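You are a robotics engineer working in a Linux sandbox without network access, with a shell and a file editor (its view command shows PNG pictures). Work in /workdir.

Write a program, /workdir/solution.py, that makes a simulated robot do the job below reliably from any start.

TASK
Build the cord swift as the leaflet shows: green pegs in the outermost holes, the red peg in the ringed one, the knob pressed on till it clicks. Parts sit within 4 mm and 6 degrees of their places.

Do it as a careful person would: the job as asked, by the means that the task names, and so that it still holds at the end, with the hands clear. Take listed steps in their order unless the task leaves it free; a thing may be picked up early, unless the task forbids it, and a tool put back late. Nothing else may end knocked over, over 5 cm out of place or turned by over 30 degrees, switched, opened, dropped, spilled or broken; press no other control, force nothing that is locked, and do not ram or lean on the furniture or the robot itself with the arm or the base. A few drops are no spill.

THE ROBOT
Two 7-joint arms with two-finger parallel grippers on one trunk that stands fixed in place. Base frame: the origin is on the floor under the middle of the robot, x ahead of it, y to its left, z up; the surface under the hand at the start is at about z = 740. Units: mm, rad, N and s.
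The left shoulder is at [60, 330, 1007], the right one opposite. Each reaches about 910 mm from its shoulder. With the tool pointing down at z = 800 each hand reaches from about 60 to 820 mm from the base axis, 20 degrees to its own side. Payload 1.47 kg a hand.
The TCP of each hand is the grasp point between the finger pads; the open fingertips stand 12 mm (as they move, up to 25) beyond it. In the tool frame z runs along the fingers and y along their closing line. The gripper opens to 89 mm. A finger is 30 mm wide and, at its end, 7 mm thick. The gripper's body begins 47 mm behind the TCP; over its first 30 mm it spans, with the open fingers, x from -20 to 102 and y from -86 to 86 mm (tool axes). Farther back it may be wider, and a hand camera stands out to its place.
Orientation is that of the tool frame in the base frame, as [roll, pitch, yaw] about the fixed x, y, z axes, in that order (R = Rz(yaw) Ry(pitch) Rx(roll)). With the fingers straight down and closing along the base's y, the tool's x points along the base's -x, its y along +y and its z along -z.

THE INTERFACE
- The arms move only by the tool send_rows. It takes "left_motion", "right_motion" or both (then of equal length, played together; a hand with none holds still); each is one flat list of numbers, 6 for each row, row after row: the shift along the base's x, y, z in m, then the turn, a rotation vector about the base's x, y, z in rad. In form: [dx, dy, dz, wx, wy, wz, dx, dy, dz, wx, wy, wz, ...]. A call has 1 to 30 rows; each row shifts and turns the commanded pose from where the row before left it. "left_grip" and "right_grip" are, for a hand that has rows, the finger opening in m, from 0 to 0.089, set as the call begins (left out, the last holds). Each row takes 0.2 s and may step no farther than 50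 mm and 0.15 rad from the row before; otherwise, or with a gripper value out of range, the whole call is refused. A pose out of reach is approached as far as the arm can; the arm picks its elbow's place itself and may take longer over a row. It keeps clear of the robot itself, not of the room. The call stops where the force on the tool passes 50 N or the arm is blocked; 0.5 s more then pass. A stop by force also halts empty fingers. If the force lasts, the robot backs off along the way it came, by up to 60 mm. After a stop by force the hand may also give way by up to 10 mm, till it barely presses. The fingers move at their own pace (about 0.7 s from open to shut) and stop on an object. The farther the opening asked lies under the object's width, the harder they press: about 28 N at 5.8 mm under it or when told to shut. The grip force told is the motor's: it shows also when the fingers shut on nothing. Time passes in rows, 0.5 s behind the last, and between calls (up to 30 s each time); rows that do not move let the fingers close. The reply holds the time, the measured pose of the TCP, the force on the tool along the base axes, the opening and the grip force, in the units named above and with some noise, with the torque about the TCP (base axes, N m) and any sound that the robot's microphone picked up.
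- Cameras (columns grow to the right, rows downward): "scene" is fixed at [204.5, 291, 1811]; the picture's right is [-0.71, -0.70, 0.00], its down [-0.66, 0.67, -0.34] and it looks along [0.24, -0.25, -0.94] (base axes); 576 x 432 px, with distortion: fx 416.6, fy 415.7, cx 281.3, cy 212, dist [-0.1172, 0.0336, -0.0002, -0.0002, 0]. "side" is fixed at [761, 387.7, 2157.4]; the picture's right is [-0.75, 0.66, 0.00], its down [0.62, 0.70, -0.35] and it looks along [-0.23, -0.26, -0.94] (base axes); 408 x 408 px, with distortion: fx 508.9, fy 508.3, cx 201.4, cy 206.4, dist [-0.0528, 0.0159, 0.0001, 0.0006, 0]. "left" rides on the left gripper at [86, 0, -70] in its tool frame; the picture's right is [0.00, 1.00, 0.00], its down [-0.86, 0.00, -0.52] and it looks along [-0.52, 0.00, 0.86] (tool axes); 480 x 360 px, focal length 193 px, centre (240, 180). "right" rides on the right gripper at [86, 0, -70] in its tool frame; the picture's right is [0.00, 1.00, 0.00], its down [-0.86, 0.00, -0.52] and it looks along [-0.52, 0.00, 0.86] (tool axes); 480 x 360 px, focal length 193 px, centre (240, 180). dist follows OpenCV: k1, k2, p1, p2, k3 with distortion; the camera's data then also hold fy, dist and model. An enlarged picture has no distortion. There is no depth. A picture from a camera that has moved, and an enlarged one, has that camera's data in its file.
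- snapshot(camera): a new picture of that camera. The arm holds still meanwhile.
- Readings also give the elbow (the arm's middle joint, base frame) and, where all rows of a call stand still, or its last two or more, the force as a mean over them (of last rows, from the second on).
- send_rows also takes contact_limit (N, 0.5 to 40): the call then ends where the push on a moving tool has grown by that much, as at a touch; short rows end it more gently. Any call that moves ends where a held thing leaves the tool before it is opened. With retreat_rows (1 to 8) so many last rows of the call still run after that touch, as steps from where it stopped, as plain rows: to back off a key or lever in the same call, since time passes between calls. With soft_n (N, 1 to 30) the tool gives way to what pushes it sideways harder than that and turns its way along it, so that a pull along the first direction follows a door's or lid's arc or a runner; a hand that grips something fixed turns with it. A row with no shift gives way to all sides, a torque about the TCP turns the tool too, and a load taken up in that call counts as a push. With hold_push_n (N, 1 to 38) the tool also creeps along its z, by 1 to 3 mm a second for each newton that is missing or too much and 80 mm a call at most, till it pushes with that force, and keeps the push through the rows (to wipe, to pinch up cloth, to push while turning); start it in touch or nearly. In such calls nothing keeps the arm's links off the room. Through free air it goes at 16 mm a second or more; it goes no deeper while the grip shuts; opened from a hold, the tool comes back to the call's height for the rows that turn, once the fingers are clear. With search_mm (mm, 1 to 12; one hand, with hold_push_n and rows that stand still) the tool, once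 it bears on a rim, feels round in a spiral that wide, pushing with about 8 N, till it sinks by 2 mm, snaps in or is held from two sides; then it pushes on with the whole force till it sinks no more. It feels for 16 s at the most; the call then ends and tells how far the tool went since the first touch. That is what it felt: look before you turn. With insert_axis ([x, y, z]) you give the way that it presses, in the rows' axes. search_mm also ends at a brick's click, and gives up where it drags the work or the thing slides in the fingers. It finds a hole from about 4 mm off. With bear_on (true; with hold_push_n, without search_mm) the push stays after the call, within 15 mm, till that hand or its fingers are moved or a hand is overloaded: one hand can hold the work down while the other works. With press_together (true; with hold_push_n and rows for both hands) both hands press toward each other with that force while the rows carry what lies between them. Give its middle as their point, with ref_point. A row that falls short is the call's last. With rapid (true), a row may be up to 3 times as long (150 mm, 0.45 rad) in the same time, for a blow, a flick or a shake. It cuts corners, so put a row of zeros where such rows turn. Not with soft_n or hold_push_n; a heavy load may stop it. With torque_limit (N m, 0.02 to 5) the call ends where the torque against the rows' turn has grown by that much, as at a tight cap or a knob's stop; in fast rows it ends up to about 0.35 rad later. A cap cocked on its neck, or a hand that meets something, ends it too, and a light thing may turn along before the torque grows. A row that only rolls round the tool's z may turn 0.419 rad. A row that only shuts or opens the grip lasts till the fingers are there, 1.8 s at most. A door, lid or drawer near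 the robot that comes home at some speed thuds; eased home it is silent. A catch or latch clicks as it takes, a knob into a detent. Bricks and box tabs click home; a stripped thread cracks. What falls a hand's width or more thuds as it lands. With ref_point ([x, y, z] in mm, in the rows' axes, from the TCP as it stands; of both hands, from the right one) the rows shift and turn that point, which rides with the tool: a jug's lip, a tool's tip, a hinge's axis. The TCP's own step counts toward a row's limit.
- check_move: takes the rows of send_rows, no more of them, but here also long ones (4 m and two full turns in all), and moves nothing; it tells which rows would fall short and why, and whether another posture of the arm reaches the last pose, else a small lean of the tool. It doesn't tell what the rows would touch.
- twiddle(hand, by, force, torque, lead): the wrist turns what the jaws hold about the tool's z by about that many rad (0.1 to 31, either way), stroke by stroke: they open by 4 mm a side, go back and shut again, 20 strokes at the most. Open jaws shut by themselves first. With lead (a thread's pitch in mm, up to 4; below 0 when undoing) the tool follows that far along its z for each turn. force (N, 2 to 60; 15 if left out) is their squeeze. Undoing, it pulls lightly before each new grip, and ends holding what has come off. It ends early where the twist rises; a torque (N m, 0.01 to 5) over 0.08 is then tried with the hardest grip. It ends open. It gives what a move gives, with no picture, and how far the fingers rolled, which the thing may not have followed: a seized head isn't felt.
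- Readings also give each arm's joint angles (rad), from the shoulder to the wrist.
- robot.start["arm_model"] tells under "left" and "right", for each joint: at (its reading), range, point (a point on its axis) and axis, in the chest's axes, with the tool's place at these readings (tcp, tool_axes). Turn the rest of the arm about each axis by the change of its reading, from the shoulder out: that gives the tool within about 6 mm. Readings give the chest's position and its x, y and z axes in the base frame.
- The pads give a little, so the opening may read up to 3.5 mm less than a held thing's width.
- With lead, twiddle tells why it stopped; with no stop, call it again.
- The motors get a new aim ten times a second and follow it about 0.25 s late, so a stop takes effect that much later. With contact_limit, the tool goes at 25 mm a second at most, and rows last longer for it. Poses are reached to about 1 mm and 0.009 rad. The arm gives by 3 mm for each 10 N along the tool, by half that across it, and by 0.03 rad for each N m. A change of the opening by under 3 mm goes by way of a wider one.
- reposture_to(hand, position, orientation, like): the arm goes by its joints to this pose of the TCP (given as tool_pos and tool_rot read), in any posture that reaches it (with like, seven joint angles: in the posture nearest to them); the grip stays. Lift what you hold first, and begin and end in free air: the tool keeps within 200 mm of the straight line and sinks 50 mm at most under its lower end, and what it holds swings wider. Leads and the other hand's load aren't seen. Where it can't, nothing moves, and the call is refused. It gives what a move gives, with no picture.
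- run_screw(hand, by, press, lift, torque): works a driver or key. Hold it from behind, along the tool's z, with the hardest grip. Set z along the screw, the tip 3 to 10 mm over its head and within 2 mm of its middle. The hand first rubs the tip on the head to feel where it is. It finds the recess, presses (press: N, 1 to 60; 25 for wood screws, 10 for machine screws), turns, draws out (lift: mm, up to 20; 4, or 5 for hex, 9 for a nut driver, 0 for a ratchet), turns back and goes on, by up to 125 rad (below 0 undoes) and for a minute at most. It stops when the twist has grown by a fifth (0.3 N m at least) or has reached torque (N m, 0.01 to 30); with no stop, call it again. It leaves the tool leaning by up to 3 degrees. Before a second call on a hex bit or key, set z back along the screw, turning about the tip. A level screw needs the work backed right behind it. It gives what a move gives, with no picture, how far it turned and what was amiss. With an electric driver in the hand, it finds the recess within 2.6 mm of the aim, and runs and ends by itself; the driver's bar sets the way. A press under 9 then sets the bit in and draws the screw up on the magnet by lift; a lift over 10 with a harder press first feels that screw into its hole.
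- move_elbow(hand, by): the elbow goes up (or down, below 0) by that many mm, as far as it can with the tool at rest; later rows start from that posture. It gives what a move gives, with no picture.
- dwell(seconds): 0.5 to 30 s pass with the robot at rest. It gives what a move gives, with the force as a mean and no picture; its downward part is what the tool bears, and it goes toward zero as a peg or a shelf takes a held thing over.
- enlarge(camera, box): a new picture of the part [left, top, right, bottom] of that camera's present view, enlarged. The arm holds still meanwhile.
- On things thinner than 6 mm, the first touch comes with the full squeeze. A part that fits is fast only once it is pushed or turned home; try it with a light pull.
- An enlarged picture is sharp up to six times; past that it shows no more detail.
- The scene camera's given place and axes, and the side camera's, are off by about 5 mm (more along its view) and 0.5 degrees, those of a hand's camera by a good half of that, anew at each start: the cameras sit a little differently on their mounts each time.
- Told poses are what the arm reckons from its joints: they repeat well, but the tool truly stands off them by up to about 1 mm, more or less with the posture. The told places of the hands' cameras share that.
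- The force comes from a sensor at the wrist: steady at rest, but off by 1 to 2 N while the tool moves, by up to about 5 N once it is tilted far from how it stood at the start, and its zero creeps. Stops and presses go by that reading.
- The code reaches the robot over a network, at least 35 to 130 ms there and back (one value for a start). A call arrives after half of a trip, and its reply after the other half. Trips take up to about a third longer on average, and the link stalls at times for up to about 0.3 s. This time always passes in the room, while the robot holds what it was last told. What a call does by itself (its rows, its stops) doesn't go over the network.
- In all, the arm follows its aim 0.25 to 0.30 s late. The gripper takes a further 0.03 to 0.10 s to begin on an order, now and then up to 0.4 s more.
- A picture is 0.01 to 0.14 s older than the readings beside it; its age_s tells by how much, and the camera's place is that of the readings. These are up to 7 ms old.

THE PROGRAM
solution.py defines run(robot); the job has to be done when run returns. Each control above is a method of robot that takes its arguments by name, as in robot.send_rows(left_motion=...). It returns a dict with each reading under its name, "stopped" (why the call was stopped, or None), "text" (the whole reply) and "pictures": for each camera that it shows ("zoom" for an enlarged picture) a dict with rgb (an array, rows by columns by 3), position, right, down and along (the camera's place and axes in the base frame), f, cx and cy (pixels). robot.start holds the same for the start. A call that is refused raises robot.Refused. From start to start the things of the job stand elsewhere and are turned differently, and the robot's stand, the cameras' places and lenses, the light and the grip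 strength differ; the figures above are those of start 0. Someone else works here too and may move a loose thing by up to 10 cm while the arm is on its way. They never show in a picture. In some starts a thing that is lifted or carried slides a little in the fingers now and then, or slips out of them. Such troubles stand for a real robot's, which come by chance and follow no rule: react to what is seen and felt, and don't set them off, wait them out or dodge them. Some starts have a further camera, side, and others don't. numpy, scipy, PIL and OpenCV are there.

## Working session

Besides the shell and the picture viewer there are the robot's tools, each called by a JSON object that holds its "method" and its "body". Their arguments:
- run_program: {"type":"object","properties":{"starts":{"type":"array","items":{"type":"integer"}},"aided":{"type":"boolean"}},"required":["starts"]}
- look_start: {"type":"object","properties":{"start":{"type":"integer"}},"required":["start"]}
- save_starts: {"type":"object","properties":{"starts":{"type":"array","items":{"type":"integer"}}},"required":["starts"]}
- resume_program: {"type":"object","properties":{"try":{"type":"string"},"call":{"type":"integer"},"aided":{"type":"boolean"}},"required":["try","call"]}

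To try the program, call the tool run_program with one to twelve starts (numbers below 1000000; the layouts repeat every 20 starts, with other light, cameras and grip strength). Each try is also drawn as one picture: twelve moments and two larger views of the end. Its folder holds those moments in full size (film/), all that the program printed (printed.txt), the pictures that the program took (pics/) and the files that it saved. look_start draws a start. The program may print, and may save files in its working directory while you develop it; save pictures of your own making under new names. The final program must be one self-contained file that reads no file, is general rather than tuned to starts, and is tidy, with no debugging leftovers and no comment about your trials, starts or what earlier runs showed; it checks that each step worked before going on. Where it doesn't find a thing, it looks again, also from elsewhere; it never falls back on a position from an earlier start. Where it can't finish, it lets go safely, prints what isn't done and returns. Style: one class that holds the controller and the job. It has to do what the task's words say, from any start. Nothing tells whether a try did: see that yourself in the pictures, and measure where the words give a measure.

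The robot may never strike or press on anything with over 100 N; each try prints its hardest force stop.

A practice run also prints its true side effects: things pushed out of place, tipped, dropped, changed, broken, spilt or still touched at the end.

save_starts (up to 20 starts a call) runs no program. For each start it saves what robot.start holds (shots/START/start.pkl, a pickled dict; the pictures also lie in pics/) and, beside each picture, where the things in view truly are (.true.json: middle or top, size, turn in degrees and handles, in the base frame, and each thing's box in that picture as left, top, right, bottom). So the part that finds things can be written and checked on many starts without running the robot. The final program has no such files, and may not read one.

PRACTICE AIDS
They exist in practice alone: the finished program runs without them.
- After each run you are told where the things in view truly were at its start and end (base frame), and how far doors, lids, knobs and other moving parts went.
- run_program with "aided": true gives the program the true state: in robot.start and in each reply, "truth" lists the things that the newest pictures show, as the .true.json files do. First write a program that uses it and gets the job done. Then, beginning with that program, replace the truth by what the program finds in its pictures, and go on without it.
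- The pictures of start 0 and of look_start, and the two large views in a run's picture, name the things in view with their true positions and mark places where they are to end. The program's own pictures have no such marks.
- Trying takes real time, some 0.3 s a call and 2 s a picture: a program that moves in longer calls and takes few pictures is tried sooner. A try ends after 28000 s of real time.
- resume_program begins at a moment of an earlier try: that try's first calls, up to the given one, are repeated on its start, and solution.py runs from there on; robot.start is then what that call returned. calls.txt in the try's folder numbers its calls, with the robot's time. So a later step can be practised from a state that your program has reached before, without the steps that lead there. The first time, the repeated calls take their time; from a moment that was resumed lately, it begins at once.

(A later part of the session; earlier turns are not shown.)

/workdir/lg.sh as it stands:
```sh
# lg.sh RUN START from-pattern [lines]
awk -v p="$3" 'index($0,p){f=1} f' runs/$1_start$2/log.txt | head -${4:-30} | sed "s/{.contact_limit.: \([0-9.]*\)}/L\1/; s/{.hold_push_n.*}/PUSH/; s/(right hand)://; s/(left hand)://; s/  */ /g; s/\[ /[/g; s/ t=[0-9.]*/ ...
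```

```bash
cd /workdir; cat part4.py
```

```text
# ---------------------------------------------------------------- the controller and the job

class SwiftBuilder:
    """Finds the parts with the hand cameras, plans where to build, and puts the swift together step by step.
    A step that goes wrong raises RuntimeError; the table is then surveyed again and the step tried anew."""

    def __init__(self, robot):
        self.robot = robot
        self.state = robot.start
        self.mount = {}  # how each hand's camera sits off its told pose
        self.table = None
        self.site = None  # where the pale foot is to lie
        self.pose = {}
        self.built = []
        self.handled = set()  # parts that may lie anyhow after a mishap
        self.held = None
        self.clicked = False  # whether the knob has snapped on
        self.aim = None  # the hand at work and the pose that it is bound for
        self.failures = []
        self.tries = Counter()

    # ------------------------------------------------------------ moving

    def tool(self, hand):
        pose = frame(self.state[f"{hand}_tool_pos"])
        pose[:3, :3] = Rotation.from_euler("xyz", self.state[f"{hand}_tool_rot"]).as_matrix()
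        return pose

    def width(self, hand):
        return self.state[f"{hand}_width"]

    def send(self, hand, path, grip=None, **options):
        """Plays tool poses from where the tool stands; tells whether it got to the last one."""
        if grip is not None:
            options[f"{hand}_grip"] = grip / 1000
        poses = [self.tool(hand), *path]
        rows = [np.r_[(b - a)[:3, 3] / 1000, rotation_between(a, b)] for a, b in zip(poses, path)]
        for first in range(0, len(rows), 30):
            chunk = rows[first:first + 30]
            self.state = self.robot.send_rows(**{f"{hand}_motion": np.ravel(chunk).tolist()}, **options)
            self.listen()
            if self.held and self.width(self.held.hand) < self.held.width - 5:
                held, self.held = self.held, None
                self.grip(held.hand, held.opening)
                raise RuntimeError(f"the {held.name} has slipped out of the fingers")
            if self.state["stopped"] or norm((self.tool(hand) - poses[first + len(chunk)])[:3, 3]) > 8:
                return False
        return True

    def listen(self):
        """Notes whether the knob has snapped on or popped off."""
        heard = "".join(row for row in self.state["text"].splitlines() if row.startswith("heard"))
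        if "pop" in heard:
            self.clicked = False
            self.built = [name for name in self.built if name != "knob"]
        elif "snap" in heard:
            self.clicked = True

    def way(self, hand, goal, step=35.0):
        return line(hand, self.tool(hand), goal, step, SIDE[hand] * self.state[f"{hand}_joint angles"][6])

    def move(self, hand, goal, step=35.0, grip=None):
        """Moves straight through free air; it starts anew where the arm only lagged, not where it met something."""
        for _ in range(3):
            if self.send(hand, self.way(hand, goal, step), grip):
                return
            stopped = self.state["stopped"] or ""
            if "force" in stopped or "outside" in stopped or norm(self.state[f"{hand}_ft_force"]) > 15:
                break
        raise RuntimeError(f"the {hand} arm did not get where it was sent")

    def reposture(self, hand, pose, joints):
        """Goes by the joints to a pose, in the posture nearest to the given one."""
        orientation = Rotation.from_matrix(pose[:3, :3]).as_euler("xyz").tolist()
        self.state = self.robot.reposture_to(hand=hand, position=pose[:3, 3].tolist(), orientation=orientation,
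                                             like=[float(angle) for angle in joints])
        if norm((self.tool(hand) - pose)[:3, 3]) > 15:
            raise RuntimeError(f"the {hand} arm did not get into its posture")

    def mind_elbow(self, hand):
        """Raises an elbow that has swung out to the side, where the wall and the counter are."""
        if abs(self.state[f"{hand}_joint angles"][2]) > 0.3:
            with suppress(self.robot.Refused):
                self.state = self.robot.move_elbow(hand=hand, by=150)

    def feel(self, hand, goal, limit, step=4.0):
        """Moves slowly till the tool meets a force; returns how far it stands over the goal."""
        self.send(hand, line(hand, self.tool(hand), goal, step), contact_limit=limit)
        return (self.tool(hand) - goal)[2, 3]

    def wiggle(self, hand, radius, **options):
        """Rubs round in a small circle, so that a part that bears on an edge finds its way in."""
        circle = lathe((radius, 0), corners=8)
        self.send(hand, [frame(shift) @ self.tool(hand) for shift in (*circle, circle[0], (0, 0, 0))], **options)

    def upthrust(self, hand):
        self.send(hand, [self.tool(hand)] * 3)
        return self.state[f"{hand}_ft_force"][2]

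    def grip(self, hand, width):
        self.send(hand, [self.tool(hand)] * 4, width)

    def travel(self, hand, goal, grip=None):
        """Goes to a pose by the lowest way on which the hand and its load keep well clear of everything."""
        self.aim = hand, goal
        other, = set(SIDE) - {hand}
        if norm(self.tool(other)[:3, 3] - PARK[other]) > 30:
            self.park(other)
        start = self.tool(hand)
        points = hand_skin(round(self.width(hand) if grip is None else grip))
        if self.held:
            points = np.vstack([points, apply(self.held.pose, SHAPES[self.held.name].skin)])
        obstacles = self.obstacles(self.pose)
        tight = clearances(apply(np.array([start, goal]), points), obstacles).min(0)
        obstacles[..., 3] += np.clip(5 - tight, 0, 15)[:, None]  # it may stay as near as it is at either end
        routes = []
        for height in np.arange(min(start[2, 3], goal[2, 3]), 1100, 25):
            a, b = (raised(pose, max(height - pose[2, 3], 0)) for pose in (start, goal))
            hub = [frame((480, 120 * SIDE[hand], max(a[2, 3], b[2, 3])) - pose[:3, 3]) @ pose for pose in (a, b)]
            for stops in ([a, b], [a, *hub, b]):
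                path = np.array([a] + [pose for ends in zip(stops, stops[1:]) for pose in line(hand, *ends, 25)])
                if np.isfinite(strain(hand, path, 1)).all():
                    costs = crowding(apply(path, points), obstacles) + arm_crowding(hand, path, obstacles)
                    routes.append((costs.sum() + height / 100 + len(stops), stops))
        cost, stops = min(routes, key=lambda route: route[0], default=(np.inf, []))
        if not np.isfinite(cost):
            raise RuntimeError(f"there is no clear way for the {hand} hand")
        if not np.allclose(start, stops[0]):
            self.move(hand, stops[0], 20)
        for last, stop in zip(stops, [*stops[1:], goal]):
            for stage in () if np.allclose(last, stop) else reversed(self.way(hand, stop)[::-6]):
                self.move(hand, stage, grip=grip)
                self.mind_elbow(hand)

    def park(self, hand):
        """Takes a hand up in front of its shoulder, out of the other's way."""
        pose = self.tool(hand)
        if pose[2, 3] < 950:
            self.send(hand, line(hand, pose, raised(pose, 960 - pose[2, 3]), 20))
        if norm(pose[:3, 3] - PARK[hand]) < 5:
            return
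        try:
            self.reposture(hand, tool_pose(PARK[hand]), PARKED_JOINTS)
        except self.robot.Refused:
            self.move(hand, tool_pose((480, 200 * SIDE[hand], 1080)))
            self.reposture(hand, tool_pose(PARK[hand]), PARKED_JOINTS)

    def unfold(self, hand):
        """Brings an arm from its start to a posture with the camera outward and the elbow over the shoulder."""
        pose, side = self.tool(hand), SIDE[hand]
        if abs(pose[1, 3]) > 350:
            turn = bearing(hand, pose)
            back = frame((-40 * np.cos(turn), -40 * np.sin(turn), 0)) @ pose
            ahead = upright(yaw=-turn) @ pose
            ahead[:3, 3] = 370, 315 * side, 1110
            for stop in (back, raised(back, 1110 - back[2, 3]), ahead):
                self.move(hand, stop)
        else:
            self.move(hand, raised(pose, 1080 - pose[2, 3]))
        joints, pose = self.state[f"{hand}_joint angles"], self.tool(hand)
        if hand == "left" and abs(joints[2]) > 0.3:
            self.reposture(hand, pose, [-bearing(hand, pose), joints[1], 0, *joints[3:]])
        self.move(hand, tool_pose((400, 280 * side, 1100)))
        self.move(hand, tool_pose((550, 280 * side, 1100)))
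        self.reposture(hand, tool_pose((585, 290 * side, 1100)), [0.08, 0.18, 0, 1.44, 0, 1.52, 0.07])

    # ------------------------------------------------------------ seeing

    def look(self, hand, part=None):
        """A view from a hand's camera, or from an enlarged part of it."""
        if part is None:
            picture = self.robot.snapshot(camera=hand)["pictures"][hand]
        else:
            picture = self.robot.enlarge(camera=hand, box=part)["pictures"]["zoom"]
        pose = frame(picture["position"])
        pose[:3, :3] = Rotation.from_matrix(np.c_[picture["right"], picture["down"], picture["along"]]).as_matrix()
        return SimpleNamespace(rgb=np.float32(picture["rgb"]), pose=pose @ self.mount.get(hand, np.eye(4)),
                               focal=picture["f"], centre=np.array([picture["cx"], picture["cy"]]) - 0.5,
                               colours=None, covers=[(self.tool(hand), gripper_solids(self.width(hand)))])

    def look_closely(self, hand, points):
        """A plain view, and an enlarged one of what lies round some points."""
        plain = self.look(hand)
        pixels, depth = project(plain, points)
        reach = 18 * plain.focal / depth[:, None]
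        low, high = (pixels - reach).min(0), (pixels + reach).max(0)
        half = np.clip(((high - low) / (8, 6)).max(), 14, 40) * np.array([4, 3])
        middle = np.clip((low + high) / 2, half, plain.rgb.shape[1::-1] - half)
        return [plain, self.look(hand, [round(edge) for edge in (*middle - half, *middle + half)])]

    def calibrate(self, hand):
        """Finds how a camera really sits on its mount, from where it sees the open fingers."""
        for x, y, tilt in ((560, 270, 0.5), (600, 150, 0.5), (560, 100, 0.75)):
            self.move(hand, tool_pose((x, y * SIDE[hand], 1080), 0, tilt), grip=OPEN)
            self.grip(hand, OPEN)
            views = [self.look(hand, part) for part in ([80, 190, 200, 280], [280, 190, 400, 280])]
            tool = seen = self.tool(hand)
            for view in views:
                view.covers = [(tool, [box((-20, 20), (36 * s, 64 * s), (-60, -20)) for s in (1, -1)])]
            basis = tool @ frame(CAMERA, (0, -0.8, 0)) @ frame((0, 0, 100))
            for sigma in ((4, 4, 6, FIXED, FIXED, FIXED), (1, 1, 1, 0.005, 0.005, 0.005)):
                seen, share = fit_outline(open_fingers(), seen, basis, sigma, views, [])
            if share > 0.7:
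                self.mount[hand] = inv(views[0].pose) @ tool @ inv(seen) @ views[0].pose
                return
        raise RuntimeError(f"the {hand} camera could not be calibrated")

    def tour(self, points=None):
        """Views of the table from both hands, enlarged round some points if there are any. After each failure they
        are taken from a little elsewhere."""
        aside = 45 * (len(self.failures) % 3)
        stations = (420 + aside, 300, 0.1), (590, 285 - aside, 0.55), (620, 40 + aside, 0.65), (520, 50, 0.2)
        views = []
        for hand, side in SIDE.items():
            for x, y, tilt in stations:
                self.move(hand, tool_pose((x, y * side, 1090), 0, tilt), grip=OPEN)
                views.append(self.look(hand) if points is None else self.look_closely(hand, points)[1])
            self.park(hand)
        return views

    def things(self):
        """The shapes and poses of all that is known, the red ring included."""
        marks = [(RING, self.pose["dark arm"] @ upright(80, 0, 20))] if "dark arm" in self.pose else []
        return [(SHAPES[name], pose) for name, pose in self.pose.items()] + marks

    def covers(self, without=()):
        return [(pose, SHAPES[name].solids) for name, pose in self.pose.items()
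                if name not in without and name != "leaflet"]

    def fit(self, name, pose, views, spread, loose=FIXED):
        """Fits a part's outline from a pose that may be off by spread in plan and by loose in height."""
        form = SHAPES[name]
        base = stance(form, pose)
        x, y, z = np.ptp(apply(inv(base) @ pose, form.corners), axis=0) / 2
        sigma = spread, spread, loose, loose / max(y, z), loose / max(x, z), spread / max(x, y)
        if name == "knob":
            turn = spread / 20 if tipping(form, pose) else FIXED
            base, sigma = base @ upright(z=z), (spread, spread, loose, FIXED, turn, turn)
        return fit_outline(form, pose, base, sigma, views, self.covers([name]))

    def presence(self, name, pose, views):
        """The share of a part's outline that a typical one of the views shows at about this pose."""
        shares = [self.fit(name, pose, [view], 1, 1)[1] for view in views]
        return np.median([share for share in shares if share > 0] or [0])

    def track(self, support, views, spread=4.0, turn=0.03):
        """Fits the feet or the arms anew as one cross; the rest moves along. Returns the outline's share found."""
        cross = [name for name in self.built if name.split()[-1] == support.split()[-1]]
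        was = self.pose[support]
        local = {name: inv(was) @ self.pose[name] for name in cross}
        form = shape([apply(local[name], solid) for name in cross for solid in SHAPES[name].solids],
                     lines=[ring(apply(local[name], edge.corners), 1) for name in cross
                            for edge in SHAPES[name].lines if edge.facing > 0 and edge.window is None])
        riders = [name for name in self.built if list(STEPS).index(name) >= list(STEPS).index(cross[0])]
        pose, share = fit_outline(form, was, was, (spread, spread, FIXED, FIXED, FIXED, turn), views,
                                  self.covers(cross))
        for name in self.built if share > 0.35 else ():
            self.pose[name] = (pose @ inv(was) if name in riders else frame((pose - was)[:3, 3])) @ self.pose[name]
        return share

    # ------------------------------------------------------------ surveying

    def survey(self):
        """Looks over the whole table, checks what is built, and finds everything else."""
        views = self.tour()
        if len(self.built) < 2:
            self.built, self.site = [], None
        for name, spread, turn in (("pale foot", 8, 0.06), ("pale arm", 3, 0.25)):
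            if name in self.built:
                self.track(name, views, spread, turn)
        self.built = [name for name in self.built if name not in PEGS or self.still_on(name, views)]
        self.find_all(views)
< truncated lines 275-497 >
...bases[i] @ righted if rest and name not in IN_BLOCK else goals[name]
            if there and (onward := self.choose_grasp(name, scene, then)):
                options.append((costs[i] + 0.3 * (there.cost + onward.cost), i))
                if len(options) == 12:
                    break
        return places[min(options)[1]] if options else None

    # ------------------------------------------------------------ handling

    def grab(self, name, grasp):
        """Looks at a part from close by and shuts the fingers on it. Gives up if it lies the other way round."""
        hand, form, pose = grasp.hand, SHAPES[name], self.pose[name]
        self.handled.add(name)
        goal = pose @ grasp.take
        standing = name in IN_BLOCK and not tipping(form, pose)
        self.travel(hand, raised(goal, max(HOVER, (900 - goal[2, 3]) * standing)), grasp.opening)
        views = self.look_closely(hand, apply(pose, box((0,), (0,), (form.size[2] / 2 * standing, form.size[2]))))
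        poses = lookalikes(name, pose) if name in IN_BLOCK and not standing else [pose]
        part, share = max((self.fit(name, pose, views, 3, 0.7 if askew(form, pose) else FIXED) for pose in poses),
                          key=lambda fit: fit[1])
        if share < 0.5:
            if standing or hidden(views[0], apply(pose, form.skin), self.covers([name])).mean() < 0.5:
                raise RuntimeError(f"the {name} is not where it was")
            part = pose  # another thing hides it from here, so the survey has to do
        if part[:3, 2] @ pose[:3, 2] < 0:
            self.pose[name] = levelled(form, part)
            return False
        self.pose[name] = part
        self.aim = hand, goal
        goal[:3, :3] = (upright(yaw=wrap(tool_yaw(part @ grasp.take) - tool_yaw(goal))) @ goal)[:3, :3]
        goal[:3, 3] = (part @ grasp.take)[:3, 3]
        self.move(hand, drawn_back(goal, 45))
        for height in (8, 0):
            if self.feel(hand, drawn_back(goal, height), 4) > 3:
                raise RuntimeError(f"the fingers met something over the {name}")
        self.grip(hand, 0)
        if not grasp.width - 5 < self.width(hand) < grasp.width + 3:
            self.grip(hand, grasp.opening)
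            raise RuntimeError(f"the fingers did not get hold of the {name}")
        off = (inv(self.tool(hand)) @ goal)[:3, 3] * (1, 0, 1)
        self.held = SimpleNamespace(hand=hand, name=name, pose=frame(off) @ inv(grasp.take), width=self.width(hand),
                                    opening=grasp.opening, origin=self.pose.pop(name), depth=20 * standing)
        return True

    def look_at_load(self, target):
        """Finds how the held part sits in the fingers; returns the views, in which it now counts as a cover."""
        held, tool = self.held, self.tool(self.held.hand)
        form, pose = SHAPES[held.name], tool @ held.pose
        views = self.look_closely(held.hand, np.vstack([target, apply(pose, box((0,), (0,), (0, 20)))]))
        basis = tool @ frame((0, 0, 15), (0, np.arctan2(-tool[2, 0], -tool[2, 2]), 0))
        slides = range(0, int(min(form.size[2], 40)), 7)
        if held.name in IN_BLOCK:  # on a rod, a slide and a tilt can cancel in the picture, so only one is allowed
            guesses = [*((slide, 0.4, 2.5, 0.005) for slide in slides), (0, 0.4, 0.4, 0.08)]
        else:
            guesses = [*((slide, 2, 2.5, 0.035) for slide in slides), (2, 2, 2.5, 0.12)]
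        best = 0.4
        for slide, across, along, turn in guesses:
            guess = drawn_back(tool, -slide) @ inv(tool) @ pose
            seen, share = fit_outline(form, guess, basis, (across, 0.3, along, 0.004, turn, 0.004), views, [])
            score = share - 0.003 * abs((seen - pose)[2, 3]) - 0.2 * norm(rotation_between(pose, seen))
            if score > best:
                best, held.pose = score, inv(tool) @ seen
        for view in views:
            view.covers.append((tool @ held.pose, form.solids))
        return views

    def press(self, goal):
        """Pushes the held part down onto its seat, which the tool reaches at the goal; tells whether it got there."""
        hand, clicks = self.held.hand, self.held.name == "knob"
        short = self.feel(hand, raised(goal, -3), 3.5) - 3
        for radius in (1.2, 2.2):
            if short > (5 if clicks else 2):
                self.wiggle(hand, radius, hold_push_n=4, insert_axis=[0, 0, -1])
                short = self.feel(hand, raised(goal, -3), 3.5) - 3
        if not clicks:
            return short < 4.5
        if short < 7 and not self.clicked:
            short = self.feel(hand, raised(goal, -4), 15) - 4
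        return self.clicked or short < 0.5

    def slip_in(self, goal):
        """Lets the held peg into its hole with next to no push, which would tip the arms; tells whether it is in."""
        hand = self.held.hand
        free = self.upthrust(hand)
        self.feel(hand, raised(goal, 4), 2.5, 2.5)
        for radius in (1.2, 2.2):
            if self.upthrust(hand) > free + 0.6:
                self.wiggle(hand, radius)
        return self.feel(hand, raised(goal, 1), 2.5, 1.5) < 2.5 and self.upthrust(hand) < free + 1.5

    def leave(self, place, support=None, lead=0):
        """Lifts the held part, carries it and sets it down. place is its pose on the support, or in the base frame;
        lead is how far it slides in there."""
        hand, name = self.held.hand, self.held.name

        def goal(height):
            return raised((self.pose[support] if support else np.eye(4)) @ place @ inv(self.held.pose), height)

        self.move(hand, raised(self.tool(hand), HOVER), 10)
        for _ in range(3):
            self.travel(hand, goal(lead + (40 if name in IN_BLOCK else 30)))
            views = self.look_at_load((goal(lead) @ self.held.pose)[:3, 3])
            if support:
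                if self.track(support, views) < 0.45 and self.track(support, views, 10, 0.1) < 0.45:
                    raise RuntimeError(f"the {support} is not where it was")
                self.pose[support] = self.fit(support, self.pose[support], views, 0.8)[0]
            if all(self.feel(hand, goal(lead + height), 3.5) < 4 for height in (12, 6, 1.5)) and (
                    self.seat(goal(0)) if lead else self.feel(hand, goal(-3), 3.5) < 9):
                self.let_go(goal(0) @ self.held.pose)
                return
            self.move(hand, raised(self.tool(hand), 15 + max((goal(lead) - self.tool(hand))[2, 3], 0)), 10)
        raise RuntimeError(f"the {name} does not go into its place")

    def seat(self, goal):
        on_arms = self.held.name in PEGS and (goal @ self.held.pose)[2, 3] > TABLE + 30
        return self.slip_in(goal) if on_arms else self.press(goal)

    def let_go(self, pose):
        """Opens the fingers and takes the hand away; makes sure that a part left upright has stayed at the pose."""
        held, self.held = self.held, None
        hand, name, form = held.hand, held.name, SHAPES[held.name]
        self.pose[name], tool = pose, self.tool(hand)
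        if abs(tool[2, 1]) > 0.5:  # a bar on its edge: the upper finger tips it over as the hand draws back
            self.grip(hand, held.width + 3)
            self.move(hand, frame(tool[:3, 2] * (-50, -50, 0)) @ tool, 4)
        self.grip(hand, held.opening)
        self.move(hand, raised(self.tool(hand), HOVER), 12)
        if lean(pose) > 0.2 or name == "knob" and self.clicked:
            return
        views = self.look_closely(hand, apply(pose, box((0,), (0,), (0, form.size[2]))))
        seen, share = self.fit(name, pose, views, 1.5, 2 if name in PEGS else FIXED)
        if share < 0.45 or abs((seen - pose)[2, 3]) > 4:
            raise RuntimeError(f"the {name} has not stayed where it was put")
        self.pose[name] = upright(*seen[:2, 3], pose[2, 3], heading(seen))

    def shift(self, name, spot):
        """Moves a part to a spot on the table. If it is left tipped there, it may roll or fall and is sought anew."""
        grasp = self.choose_grasp(name, self.pose, spot)
        if self.grab(name, grasp):
            self.leave(spot @ grasp.leave @ inv(grasp.take))
            if lean(spot) > 0.2:
                self.find_again(name, grasp.hand)
            else:
                self.handled.remove(name)

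    def find_again(self, name, hand):
        self.park(hand)
        self.search(name, self.tour())

    def put_aside(self, name):
        """Moves a part to a free place, and rights it on the way as far as the wrist allows."""
        form, pose = SHAPES[name], self.pose[name]
        angle = abs(tipping(form, pose))
        if name in IN_BLOCK:
            angles = [QUARTER]
        elif angle and form.is_round:
            angles = [rest for rest in (0.35, 0.5, 0.6, 2.0) if 0.1 < angle - rest < 1.75] + [angle]
        else:
            angles = [max(angle - ROLL, 0), angle]
        if not self.choose_grasp(name, self.pose, pose):
            self.rake(name)
            return
        for angle in angles:
            if (spot := self.free_spot(name, angle)) is not None:
                self.shift(name, spot)
                return
        raise RuntimeError(f"there is no free place for the {name}")

    def rake(self, name):
        """Rolls or drags a part that the fingers can't get round toward the open, under the shut fingertips."""
        form, pose, obstacles = SHAPES[name], self.pose[name], self.obstacles(self.pose, without=name)
        base, rod = stance(form, pose), name in IN_BLOCK
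        top = apply(pose, form.corners)[:, 2].max() - base[2, 3] + finger_tip(0)
        offsets = np.linspace(-0.25, 0.25, 5) * form.size[2] if rod else [0]
        strokes = [(np.inf,) * 4]
        for way, gain in product((QUARTER, -QUARTER) if rod else np.arange(12) * np.pi / 6, (2, 5, 10, 17, 25)):
            shift = gain * upright(yaw=heading(base) + way)[:3, 0]
            gaps = clearances(plan(name, np.array([pose, frame(shift) @ pose])), obstacles[1:])
            was, will = np.exp(-gaps / 40).sum(1)
            for x, end in product(offsets, (0, np.pi)) if will < was else ():
                start = base @ upright(x, 0, top, way) @ tool_pose((13 - gain, 0, 0), end)
                ends = np.array([start, frame(2 * shift) @ start])
                costs = grasp_costs(ends, 0, obstacles, self.failures).max(1) + 100 * (will - was) / was + abs(x) / 20
                strokes += [(cost, hand, start, 2 * shift) for cost, hand in zip(costs, SIDE)]
        cost, hand, start, stroke = min(strokes, key=lambda option: option[0])
        if not np.isfinite(cost):
            raise RuntimeError(f"the {name} lies out of the fingers' reach")
        self.handled.add(name)
        self.travel(hand, raised(start, HOVER), 0)
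        if self.feel(hand, raised(start, 8), 3) > 3 or self.feel(hand, raised(start, -3), 2) > 7:
            raise RuntimeError(f"the fingers met something over the {name}")
        self.send(hand, line(hand, self.tool(hand), frame(stroke) @ self.tool(hand), 2.5), hold_push_n=3)
        self.move(hand, raised(self.tool(hand), HOVER), 12)
        self.find_again(name, hand)

    def stand_clear(self):
        """Puts what is held back, or else sets it down where it is, and takes both hands away."""
        try:
            if self.held:
                self.leave(self.held.origin, lead=self.held.depth)
        except (RuntimeError, self.robot.Refused) as trouble:
            print(f"Trouble: {trouble}")
        if self.held:
            held, self.held = self.held, None
            self.feel(held.hand, raised(self.tool(held.hand), TABLE - self.tool(held.hand)[2, 3]), 3)
            self.grip(held.hand, held.opening)
        for hand in sorted(self.mount, key=lambda hand: self.tool(hand)[2, 3]):
            self.park(hand)

    # ------------------------------------------------------------ the job

    def to_do(self):
        """The steps that are left, up to one that has to be given up; of the pegs, each is given up by itself."""
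        steps = []
        for name in STEPS:
            if name not in self.built and self.tries[name] < PATIENCE:
                steps.append(name)
            elif name not in self.built and name not in PEGS:
                break
        return steps

    def advance(self, name):
        """Puts a part on, or first moves one that is in the way or lies where it can't be taken from."""
        self.tries[name] += 1
        for needed in (name, *["block"] * (self.site is None)):
            if needed not in self.pose:
                self.tries[name] += 2
                raise RuntimeError(f"the {needed} was not found")
        if self.site is None:
            self.choose_site()
        form, step, goals = SHAPES[name], STEPS[name], self.goals(self.site)
        standing = {part: goals[part] for part in [*self.built, name]}
        for part in sorted(self.loose(), key=lambda part: -self.pose[part][2, 3]):
            pose = self.pose[part]
            in_the_way = askew(SHAPES[part], pose) or self.elbow_room(part, pose, standing) < ROOM - 6
            if tipping(SHAPES[part], pose) or part != name and in_the_way:
                self.put_aside(part)
                return
        off = inv(goals[name]) @ self.pose[name]
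        over_place = (norm(off[:2, 3]) < 5 and off[2, 3] < step.lead + 2 and lean(off) < 0.15
                      and (form.is_round or abs(off[1, 0]) < 0.1))
        if step.support == "site" and over_place:
            self.built.append(name)
        elif not (grasp := self.choose_grasp(name, self.pose, goals[name])):
            self.put_aside(name)
        elif step.support == "site":
            self.shift(name, self.site)
        elif self.grab(name, grasp):
            if over_place and self.seat(raised(self.tool(grasp.hand), -off[2, 3])):
                self.let_go(goals[name] @ upright(yaw=heading(off)))
            else:
                self.leave(step.place @ grasp.leave @ inv(grasp.take), step.support, step.lead)
            self.built.append(name)

    def work(self):
        """Surveys the table and does the steps that are left; tells whether it found none."""
        for hand in SIDE:
            if hand not in self.mount:
                self.unfold(hand)
                self.calibrate(hand)
                self.park(hand)
        self.survey()
        finished = not self.to_do()
        while self.to_do():
            self.advance(self.to_do()[0])
        return finished

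    def run(self):
        for rounds_left in reversed(range(ROUNDS)):
            try:
                self.stand_clear()
                if rounds_left < 2 or self.work():
                    break
            except Exception as trouble:
                print(f"Trouble: {trouble}")
                self.failures += [self.aim] if self.aim else []
        missing = [name for name in STEPS if name not in self.built]
        print(f"Not put on: {', '.join(missing)}." if missing else "The swift is built.")


def run(robot):
    SwiftBuilder(robot).run()
```

```bash
cd /workdir; sed -n 268,500p part4.py
```

```text
        if len(self.built) < 2:
            self.built, self.site = [], None
        for name, spread, turn in (("pale foot", 8, 0.06), ("pale arm", 3, 0.25)):
            if name in self.built:
                self.track(name, views, spread, turn)
        self.built = [name for name in self.built if name not in PEGS or self.still_on(name, views)]
        self.find_all(views)
        for name in self.to_do():
            if name in self.handled or name not in self.pose:
                self.search(name, views)

    def still_on(self, name, views):
        """Whether a peg is still where it was put; in doubt it takes a closer look."""
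        pose = self.pose[name]
        return (self.presence(name, pose, views) > 0.6
                or self.presence(name, pose, self.tour(apply(pose, SHAPES[name].corners))) > 0.55)

    def find_all(self, views):
        """Finds the table, the leaflet, the block and the parts that lie flat."""
        top = cv2.morphologyEx(np.uint8(from_above(views, "table", TABLE) > 0.5), cv2.MORPH_OPEN, np.ones((5, 5)))
        if self.table is None:
            _, labels, stats, _ = cv2.connectedComponentsWithStats(top)
            middle, size, angle = cv2.minAreaRect(np.float32(CELLS[labels == 1 + np.argmax(stats[1:, 4])]))
            quarters = round(angle / 90)
            self.table = SimpleNamespace(pose=upright(*middle, TABLE, np.radians(angle - 90 * quarters)),
                                         size=np.roll(size, quarters))
        unclaimed = footprint(self.table.pose, self.table.size, 0)
        was = self.pose
        self.pose = {name: pose for name, pose in was.items() if name in (*self.built, "leaflet")}
        strip = from_above(views, "white", TABLE + 4) * np.roll(top, 15, axis=0) * unclaimed
        (front, score), = patches(strip, (420, 15 * CELL), False, 1)
        if score > 0.3:
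            self.pose["leaflet"] = front @ upright(yaw=-np.pi / 2 * np.sign(heading(front))) @ upright(74)
        for name in ("pale foot", "dark foot", "pale arm", "dark arm", "block", "spacer", "collar", "knob"):
            for known, pose in self.pose.items():
                unclaimed &= ~footprint(pose, SHAPES[known].size, 3)
            if name not in self.built:
                self.find(name, views, unclaimed, was.get(name))
        if "dark arm" in self.pose and "dark arm" not in self.built:
            self.turn_toward("dark arm", views, "red", 80, 20)
        if "block" in self.pose:
            if "block" not in was:
                self.turn_toward("block", views, "green", -120, 90)
            elif self.pose["block"][:3, 0] @ was["block"][:3, 0] < 0:
                self.pose["block"] = self.pose["block"] @ upright(yaw=np.pi)
            for name, x in IN_BLOCK.items():
                self.pose.setdefault(name, self.pose["block"] @ upright(x, 0, 8))

    def find(self, name, views, unclaimed, last_seen):
        """Finds a thing that lies flat by its colour and size, then by its outline."""
        form = SHAPES[name]
        evidence = from_above(views, form.colour, TABLE + form.size[2] / 2) * unclaimed
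        best = 0.16 if name in self.handled else 0.1
        for pose, score in patches(evidence, form.size, form.is_round, 2):
            if score > 0.3:
                pose, share = self.fit(name, pose, views, 3)
                unmoved = name not in self.handled and last_seen is not None and norm((pose - last_seen)[:2, 3]) < 12
                score *= share**2 * (2 if unmoved else 1)
                if score > best:
                    best, self.pose[name] = score, pose

    def turn_toward(self, name, views, colour, x, height):
        """Turns a thing's frame end for end if the colour shows at -x rather than at x."""
        ends = [self.pose[name] @ upright(yaw=yaw) for yaw in (0, np.pi)]
        patch = box(np.arange(x - 12, x + 13, 3), np.arange(-12, 13, 3), (height,))
        self.pose[name] = max(ends, key=lambda pose: sum(
            sample(view, colours(view)[colour], apply(pose, patch)[None]).sum() for view in views))

    def search(self, name, views):
        """Finds a part that may lie anyhow: it follows up the likeliest leads in enlarged views."""
        form = SHAPES[name]
        guesses = [self.pose.pop(name)] if name in self.pose else []
        if STEPS[name].support in self.built and name != "knob":
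            guesses.append(self.goals(self.site)[name])
        hints = [(pose, self.fit(name, pose, views, 3, 3)[1] - 0.35) for pose in guesses]
        things, followed = self.things(), []
        for _ in range(4):
            leads = [hunt(form, views, self.table, things + followed, spots(self.table, 15, [0])[:, :3, 3]), *hints]
            lead, score = max(leads, key=lambda lead: lead[1])
            if score < 0.08:
                return
            hints = [hint for hint in hints if hint[0] is not lead]
            followed.append((form, lead))
            middle, reach = (lead @ form.middle)[:3, 3], form.size.max() / 2 + 15
            close = self.tour(middle + box((-reach, reach), (-reach, reach), (0,)))
            found, _ = hunt(form, views + close, self.table, things + followed[:-1], np.array([[*middle[:2], TABLE]]))
            near = [pose for pose in guesses if norm((pose - lead)[:2, 3]) < reach]
            pose = self.fit_anyhow(name, lookalikes(name, found) + near, close)
            if name == "knob" and (tumbled := hole_up(pose, close)) is not None:
                pose = rested(form, self.fit(name, tumbled, close, 2)[0])
            if self.presence(name, pose, close) > 0.65:
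                self.pose[name] = pose
                if name == "dark arm":
                    self.turn_toward(name, close, "red", 80, 20)
                return

    def fit_anyhow(self, name, poses, views):
        """The best fit from any of the poses: the part lies flat on the table, or else another thing props it."""
        form, props = SHAPES[name], self.obstacles(self.pose)[1:]

        def fit_flat(guess, spread):
            flat, share = self.fit(name, rested(form, guess), views, spread)
            core = apply(flat, box((0,), (0,), np.minimum(form.size[2] / 2, (15, np.inf))))
            return flat, 0 if buried(core, self.things()).any() else share

        fits = []
        for pose in poses:
            fits.append(fit_flat(pose, 4 if form.is_round else 8))
            pose, share = self.fit(name, self.fit(name, pose, views, 3, 3)[0], views, 3, 3)
            fits.append(fit_flat(pose, 2))
            if clearances(apply(pose, form.skin), props).min() < 5:
                fits.append((levelled(form, pose) if tipping(form, pose) else pose, share - 0.05))
        return max(fits, key=lambda fit: fit[1] + 0.08 * fit[0][2, 2] ** 3)[0]

    # ------------------------------------------------------------ planning

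    def obstacles(self, poses, without=None):
        """The table's top, the walls behind it and to its left, the counter to its right, and the things."""
        x, y = self.table.size / 2
        room = [box((-2000, 2000), (-2000, 2000), (-1, 0)), box((x + 20, 2000), (-2000, 2000), (0, 2000)),
                box((-2000, 2000), (y + 3, 2000), (0, 2000)), box((-2000, 2000), (-2000, -y - 10), (0, 345))]
        return np.array([obstacle(box_faces(solid), self.table.pose) for solid in room]
                        + [obstacle(SHAPES[name].faces, pose) for name, pose in poses.items() if name != without])

    def goals(self, site):
        """Where every part is to be, going by the parts that are on already."""
        goals = {"site": site}
        for name, step in STEPS.items():
            goals[name] = self.pose[name] if name in self.built else goals[step.support] @ step.place
        del goals["site"]
        return goals

    def choose_grasp(self, name, scene, goal):
        """The best hand, opening and tool poses on the part for taking it from the scene and leaving it at the goal."""
        form, obstacles = SHAPES[name], self.obstacles(scene, without=name)
        poses, costs, width = grasps(name, tipping(form, scene[name]))
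        slant = np.sin(ROLL) if not form.is_round and abs(np.sin(2 * lean(goal))) > 0.9 else 0
        best = None
        for slack, penalty in ((13, 0), (6, 4)):
            opening = width + slack
            taking = grasp_costs(scene[name] @ poses, opening, obstacles, self.failures)
            leaving = np.full(taking.shape, np.inf)
            kinds = np.isfinite(taking).any((0, 2))
            leaving[:, kinds] = grasp_costs(goal @ poses[kinds], opening, obstacles, self.failures, slant)
            total = taking.min(2) + leaving.min(2) + costs + penalty
            i, kind = np.unravel_index(np.argmin(total), total.shape)
            if total[i, kind] < (best.cost if best else np.inf):
                best = SimpleNamespace(hand=list(SIDE)[i], width=width, opening=opening, cost=total[i, kind],
                                       take=poses[kind, taking[i, kind].argmin()],
                                       leave=poses[kind, leaving[i, kind].argmin()])
            if best and best.cost < 14:
                break
        return best

    def elbow_room(self, name, poses, goals):
        """How far a loose part at these poses lies from all that is built before its turn."""
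        planes = [obstacle(SHAPES[part].faces, goal) for part, goal in before(name, goals).items()]
        return clearances(plan(name, poses), planes).min(-1) if planes else np.full(poses.shape[:-2], np.inf)

    def on_table(self, points):
        """How far inside the table's edges each set of points stays."""
        return (self.table.size / 2 - np.abs(apply(inv(self.table.pose), points)[..., :2])).min((-1, -2))

    def loose(self):
        return [name for name in STEPS if name not in self.built and name not in IN_BLOCK and name in self.pose]

    def choose_site(self):
        """The place to build at which the fewest parts are in the way and every step is in easy reach."""
        foot = self.pose["pale foot"]
        sites = np.vstack([[upright(*foot[:2, 3], TABLE, heading(foot))],
                           spots(self.table, 20, np.arange(0, np.pi, np.pi / 12))])
        local = self.goals(upright())
        holes = apply(sites, np.array([local[name][:3, 3] for name in GREEN_PEGS]))
        spans = {hand: norm((sites[:, :3, 3] - SHOULDER[hand])[:, :2], axis=-1) for hand in SIDE}
        peg_hand = min(SIDE, key=lambda hand: norm(self.pose["block"][:3, 3] - SHOULDER[hand]))
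        farthest = norm((holes - SHOULDER[peg_hand])[..., :2], axis=-1).max(1)
        keep = (np.maximum(*spans.values()) < 760) & (farthest < 800)
        costs = (sum(np.maximum(span - 600, 0) ** 2 for span in spans.values()) + np.maximum(farthest - 680, 0) ** 2)
        costs = costs / 5000 + 1.5 * (np.arange(len(sites)) > 0)
        sites, costs = sites[keep], costs[keep]
        feet, arms = (np.hstack([plan(name, sites @ local[name]) for name in STEPS if kind in name])
                      for kind in ("foot", "arm"))
        fixed = self.obstacles({name: self.pose[name] for name in ("leaflet", "block") if name in self.pose})[1:]
        gaps = [self.on_table(feet), clearances(arms, fixed).min(1)]
        costs += sum(np.where(gap < 20, np.inf, np.maximum(60 - gap, 0) ** 2 / 800) for gap in gaps)
        goals = self.goals(upright(z=TABLE))
        room = {name: self.elbow_room(name, upright(z=TABLE) @ inv(sites) @ self.pose[name], goals)
                for name in self.loose()}
        for name, gap in room.items():
            costs += np.where(gap < ROOM, 4 if SHAPES[name].is_round else 6, np.maximum(50 - gap, 0) ** 2 / 500)
        best = (np.inf, None)
        for i in np.argsort(costs)[:25]:
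            if costs[i] < best[0]:
                cost = costs[i] + self.rehearse(sites[i], [name for name, gap in room.items() if gap[i] < ROOM])
                best = min(best, (cost, sites[i]), key=lambda entry: entry[0])
        if best[1] is None:
            raise RuntimeError("there is no room to build")
        self.site = best[1]

    def rehearse(self, site, in_the_way):
        """What the grasps of all steps would cost at a site."""
        scene = {name: pose for name, pose in self.pose.items() if name not in in_the_way}
        total = 0.0
        for name, goal in self.goals(site).items():
            if name in scene and not np.allclose(scene[name], goal):
                grasp = self.choose_grasp(name, scene, goal)
                total += 0.3 * grasp.cost if grasp else 100 if name in IN_BLOCK else 8
            scene[name] = goal
        return total

    def free_spot(self, name, angle):
        """A place near by where a part, tipped by an angle, is out of the way, and from which it can be put on the
        swift, or else be righted."""
        form, goals = SHAPES[name], self.goals(self.site)
        yaws = np.arange(0, 2 * np.pi, np.pi / 6) if angle else [0] if form.is_round else np.arange(12) * np.pi / 12
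        bases = spots(self.table, 20 if angle == 0 else 30 if name in IN_BLOCK else 50, yaws)
        places = bases @ tipped(form, angle)
        rest = tipping(form, tipped(form, angle))
        righted = tipped(form, max(rest - 1.45, 0.55) if form.is_round else rest - ROLL)
        points = plan(name, places)
        others = clearances(points, self.obstacles(self.pose, without=name)[1:]).min(1)
        gap = np.minimum.reduce([others, self.elbow_room(name, places, goals) - 10, self.on_table(points) + 10])
        far = np.min([norm((bases[:, :3, 3] - shoulder)[:, :2], axis=-1) for shoulder in SHOULDER.values()], axis=0)
        costs = (np.where(gap < 22, np.inf, np.maximum(60 - gap, 0) ** 2 / 300) + np.maximum(far - 620, 0) ** 2 / 3000
                 + norm((bases - self.pose[name])[:, :3, 3], axis=-1) / 200)
        options = []
        for i in np.argsort(costs)[:min(np.isfinite(costs).sum(), 700)]:
            there = self.choose_grasp(name, self.pose, places[i])
            scene = {**self.pose, **before(name, goals), name: bases[i] @ tipped(form, rest)}
            then = bases[i] @ righted if rest and name not in IN_BLOCK else goals[name]
            if there and (onward := self.choose_grasp(name, scene, then)):
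                options.append((costs[i] + 0.3 * (there.cost + onward.cost), i))
                if len(options) == 12:
```

```bash
cd /workdir; sh lg.sh 036 627 "TAKE knob" 75 170
```

```text
TAKE knob #363 r p=[513.4 -126.7 894.4] F=[-0.3 -1. -0.6] w42.9 cost 5.9 tilt -0.00 yaw 1.05 open 45.0 at [0. 0. 27.]
 truth yellow ball knob [373.0, 66.0, 756.0] -101.0 84 [732.0, 779.0]
 fit#114 knob q=0.50 d=[4. -1. 0.] r=[0. 0. 0.] mid=[369.9 64.2 751. ] yaw=0.0 lean=0
 #371 r p=[370.7 64.6 766.5] F=[-0.2 -0.8 -0.5] w27.4 e=[0. -0.1 0. ] 
LEAVE knob #371 ('dark arm', 11)
 truth yellow ball knob [520.0, -125.0, 878.0] -161.0 89 [856.0, 901.0]
 fit#115 knob q=0.65 d=[-0.8 -1.2 0.5] r=[0. 1.2 0. ] mid=[513.6 -125.6 871.4] yaw=-44.7 lean=1
 fit#116 knob q=0.62 d=[-2.2 -0.9 -5. ] r=[0.1 -0.1 -0. ] mid=[512.3 -126.2 869.9] yaw=-44.7 lean=0
 fit#117 knob q=0.61 d=[-6.7 -0.7 -5.6] r=[0.1 -2.1 0. ] mid=[507.5 -127.7 863.5] yaw=-44.7 lean=2
 fit#118 knob q=0.12 d=[2.1 0.1 1.6] r=[-0. 0.8 -0. ] mid=[517. -126. 849.3] yaw=-44.7 lean=1
 fit#119 knob q=0.62 d=[-1.1 -1.1 -1.4] r=[0. 3.7 0. ] mid=[513.5 -125.7 871.2] yaw=-44.8 lean=3
 fit#120 other q=0.69 d=[-0. -0.6 0. ] r=[0. -0. -0.1] mid=[513.8 -126.4 798. ] yaw=-30.0 lean=0
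 fit#121 dark arm q=0.63 d=[-0. -0. 0.] r=[0. 0. -0.1] mid=[513.7 -126.4 798. ] yaw=-30.1 lean=0
 #377 r p=[515.6 -127. 870.5] F=[0.1 -0.8 -0.8] w27.4 L3.5 e=[-0.17 0.07 0.52] 
 #380 r p=[515.8 -127.2 855.3] F=[-0.3 -0.2 -0.5] w27.0 L3.5 e=[0.03 -0.13 11.32] STOP row 3 
 #381 r p=[517.5 -126.5 854.2] F=[0.2 -0.6 3.3] w27.0 PUSH e=[1.7 0.7 -1.1] 
 #382 r p=[517.3 -126.5 853.9] F=[-0.1 -0.7 -1. ] w26.2 L3.5 e=[1.53 0.57 9.92] STOP row 3 
 #383 r p=[517.7 -125.9 852.5] F=[0.6 -1. 3.8] w26.2 PUSH e=[0.4 0.6 -1.4] 
 #384 r p=[517.5 -126. 852.2] F=[0. -0.8 -0.1] w26.2 L3.5 e=[1.73 1.07 8.22] STOP row 3 
 #385 r p=[518.4 -126. 850.4] F=[2. -0.2 8.5] w26.2 L15 e=[2.63 1.07 7.42] 
 knob pressed False False [2.63 1.07 3.42]
 #386 r p=[514.7 -127.4 866. ] F=[-0.5 -1. -1. ] w26.2 e=[-3.7 -1.4 -6.98] STOP None 
 truth yellow ball knob [521.0, -126.0, 880.0] -165.0 90 [858.0, 903.0]
 fit#122 knob q=0.67 d=[1. -0.6 -0.5] r=[0. -0. 0.] mid=[515.1 -125.5 873.7] yaw=-45.0 lean=0
 fit#123 knob q=0.60 d=[-1.7 -0.4 -4.1] r=[0. -0.7 0. ] mid=[512.4 -126.4 870.3] yaw=-45.0 lean=1
 fit#124 knob q=0.69 d=[-4.4 -0.4 -7.5] r=[0.1 -1.4 0. ] mid=[509.5 -127.2 866.6] yaw=-45.0 lean=1
 fit#125 knob q=0.28 d=[5.6 -0.1 6.2] r=[0. 2.1 0. ] mid=[520.4 -124.5 845.9] yaw=-45.0 lean=2
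 fit#126 knob q=0.66 d=[1.1 -0.6 -2.5] r=[0. -1.2 0. ] mid=[515.1 -125.5 873.6] yaw=-45.0 lean=1
 fit#127 other q=0.71 d=[-3.4 -2.8 -0. ] r=[0. 0. 1.5] mid=[509.4 -127.1 798. ] yaw=-28.6 lean=0
 fit#128 dark arm q=0.65 d=[-0.4 -0.1 0. ] r=[0. -0. -0.] mid=[509. -127. 798.] yaw=-28.6 lean=0
 #393 r p=[509.4 -128.3 868.1] F=[-0.7 -0.7 -1. ] w26.2 L3.5 e=[-0.83 0.13 -1.34] 
 #396 r p=[511.3 -128.6 854.1] F=[0. -0.8 0.1] w26.2 L3.5 e=[1.07 -0.17 10.66] STOP row 3 
 #397 r p=[511.7 -128.5 853.9] F=[0.4 -0.9 2.2] w26.2 PUSH e=[0.4 0.1 -0.2] 
 #398 r p=[512. -128.1 854.3] F=[-0.4 -0.6 0.5] w26.2 L3.5 e=[1.77 0.33 10.86] STOP row 2 
 #399 r p=[512.1 -128.5 854.2] F=[0.1 -1. 3.1] w26.2 PUSH e=[0.1 -0.4 -0.1] 
 #400 r p=[512.2 -128.3 854.3] F=[-0.2 -0.8 0.1] w26.2 L3.5 e=[1.97 0.13 10.86] STOP row 3 
 knob pressed False False [1.97 0.13 7.86]
 truth yellow ball knob [515.0, -127.0, 878.0] -163.0 90 [856.0, 901.0]
 fit#129 knob q=0.66 d=[2.5 -0.1 -2.4] r=[-0. -0.9 0. ] mid=[510.8 -126.3 873.8] yaw=-43.5 lean=1
 fit#130 knob q=0.60 d=[0.4 -0.1 -6.7] r=[0. -0.9 -0. ] mid=[508.7 -127. 871.2] yaw=-43.5 lean=1
 fit#131 knob q=0.56 d=[-4.3 -0.2 -7.9] r=[0. -0.8 -0. ] mid=[504.1 -128.2 865.4] yaw=-43.5 lean=1
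 fit#132 knob q=0.14 d=[4.3 0. 2.5] r=[-0. 1.7 0. ] mid=[513.2 -125.8 847.9] yaw=-43.5 lean=2
 fit#133 knob q=0.70 d=[2.5 -0.1 -4.4] r=[0. 0.7 0. ] mid=[510.8 -126.3 873.8] yaw=-43.5 lean=1
 fit#134 other q=0.71 d=[1.5 1. 0. ] r=[0. -0. 0.8] mid=[510.8 -126.8 798. ] yaw=-27.8 lean=0
 fit#135 dark arm q=0.65 d=[-0.2 0. 0. ] r=[0. 0. -0.1] mid=[510.6 -126.7 798. ] yaw=-27.9 lean=0
 #405 r p=[510.2 -128.7 866.5] F=[-0.6 -0.5 -0.9] w26.2 L3.5 e=[0.52 0.24 -0.61] 
 #408 r p=[509.8 -129.1 854.7] F=[-0.6 -0.6 0.2] w26.2 L3.5 e=[0.12 -0.16 13.59] STOP row 3 
 #409 r p=[511.1 -128.4 854.4] F=[-0.2 -0.5 4.2] w26.2 PUSH e=[1.3 0.7 -0.3] 
 #410 r p=[511.2 -128.4 854.6] F=[-0.2 -1. 0.8] w26.2 L3.5 e=[1.52 0.54 13.49] STOP row 3 
 #411 r p=[510.9 -128.5 854.4] F=[0.2 -0.6 2.8] w26.2 PUSH e=[-0.3 -0.1 -0.2] 
 #412 r p=[510.9 -128.6 854.5] F=[-0.4 -0.7 1. ] w26.2 L3.5 e=[1.22 0.34 13.39] STOP row 3 
 knob pressed False False [1.22 0.34 10.39]
TROUBLE RuntimeError('the knob does not go into its place') #413
LEAVE knob #413 ()
 truth yellow ball knob [374.0, 66.0, 786.0] -120.0 90 [763.0, 808.0]
 fit#136 knob q=0.94 d=[2.7 -0.5 -4.4] r=[-0. 0.8 0. ] mid=[371.6 67.1 785.9] yaw=-0.2 lean=1
 fit#137 knob q=0.77 d=[-0.2 -0.4 -8. ] r=[0. -0.8 0. ] mid=[370.1 64.4 782.4] yaw=-0.2 lean=1
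 fit#138 knob q=0.55 d=[-6.6 -0.2 -7.3] r=[0. -1.4 -0. ] mid=[367. 58.6 774.6] yaw=-0.2 lean=1
 fit#139 knob q=0.06 d=[0.6 0.1 0.6] r=[-0. 0.2 0. ] mid=[371. 65.1 759.8] yaw=-0.2 lean=0
 fit#140 knob q=0.94 d=[2.6 -0.5 -6.4] r=[0. 2. 0.] mid=[371.6 67. 785.8] yaw=-0.2 lean=2
 #419 r p=[369.8 59. 770.8] F=[-0.4 -0.5 -0.8] w26.2 L3.5 e=[-0.1 -0.47 -0.9 ] 
 #421 r p=[370.4 59.2 765.8] F=[-0.2 -0.4 -0.4] w26.2 L3.5 e=[0.5 -0.27 4.6 ] STOP row 2 
 truth yellow ball knob [372.0, 64.0, 782.0] -119.0 90 [759.0, 804.0]
 fit#141 knob q=0.84 d=[0.1 0.3 0.6] r=[0. 0.1 0. ] mid=[370.2 64.3 781.2] yaw=0.2 lean=0
 fit#142 knob q=0.85 d=[-0. 0.3 -6.3] r=[0. 0.6 0. ] mid=[370.1 64.2 781.1] yaw=0.2 lean=1
 fit#143 knob q=0.69 d=[-3. 0.3 -9.7] r=[-0. -1.4 0. ] mid=[368.6 61.4 777.4] yaw=0.2 lean=1
 fit#144 knob q=0.09 d=[1.5 0. 2.4] r=[-0. 0.2 0. ] mid=[370.7 65.6 758.4] yaw=0.2 lean=0
 fit#145 knob q=0.84 d=[0.1 0.3 -1.3] r=[0. 0.3 0. ] mid=[370.2 64.3 781.2] yaw=0.2 lean=0
 #428 r p=[369.4 59.6 772.2] F=[0.1 -1.1 -1.1] w26.2 L3.5 e=[-0.33 -0.12 -0.24] 
 #430 r p=[369.5 59.9 765.9] F=[-0.4 -0.8 -0.7] w26.2 L3.5 e=[-0.23 0.18 3.96] STOP row 2 
 #431 r p=[369.5 59.9 765.9] F=[-0.5 -0.6 -0.1] w26.2 L3.5 e=[-0.23 0.18 8.46] STOP row 3 
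 truth yellow ball knob [369.0, 63.0, 756.0] -111.0 84 [732.0, 779.0]
 fit#146 knob q=0.50 d=[-3.7 -3.6 0. ] r=[0. 0. 0.] mid=[366.2 60.6 751. ] yaw=0.0 lean=0
SURVEY #437
 fit#147 other q=0.60 d=[-1.4 -1.9 0. ] r=[-0. 0. 0.3] mid=[513.8 -127.3 754. ] yaw=60.3 lean=0
```

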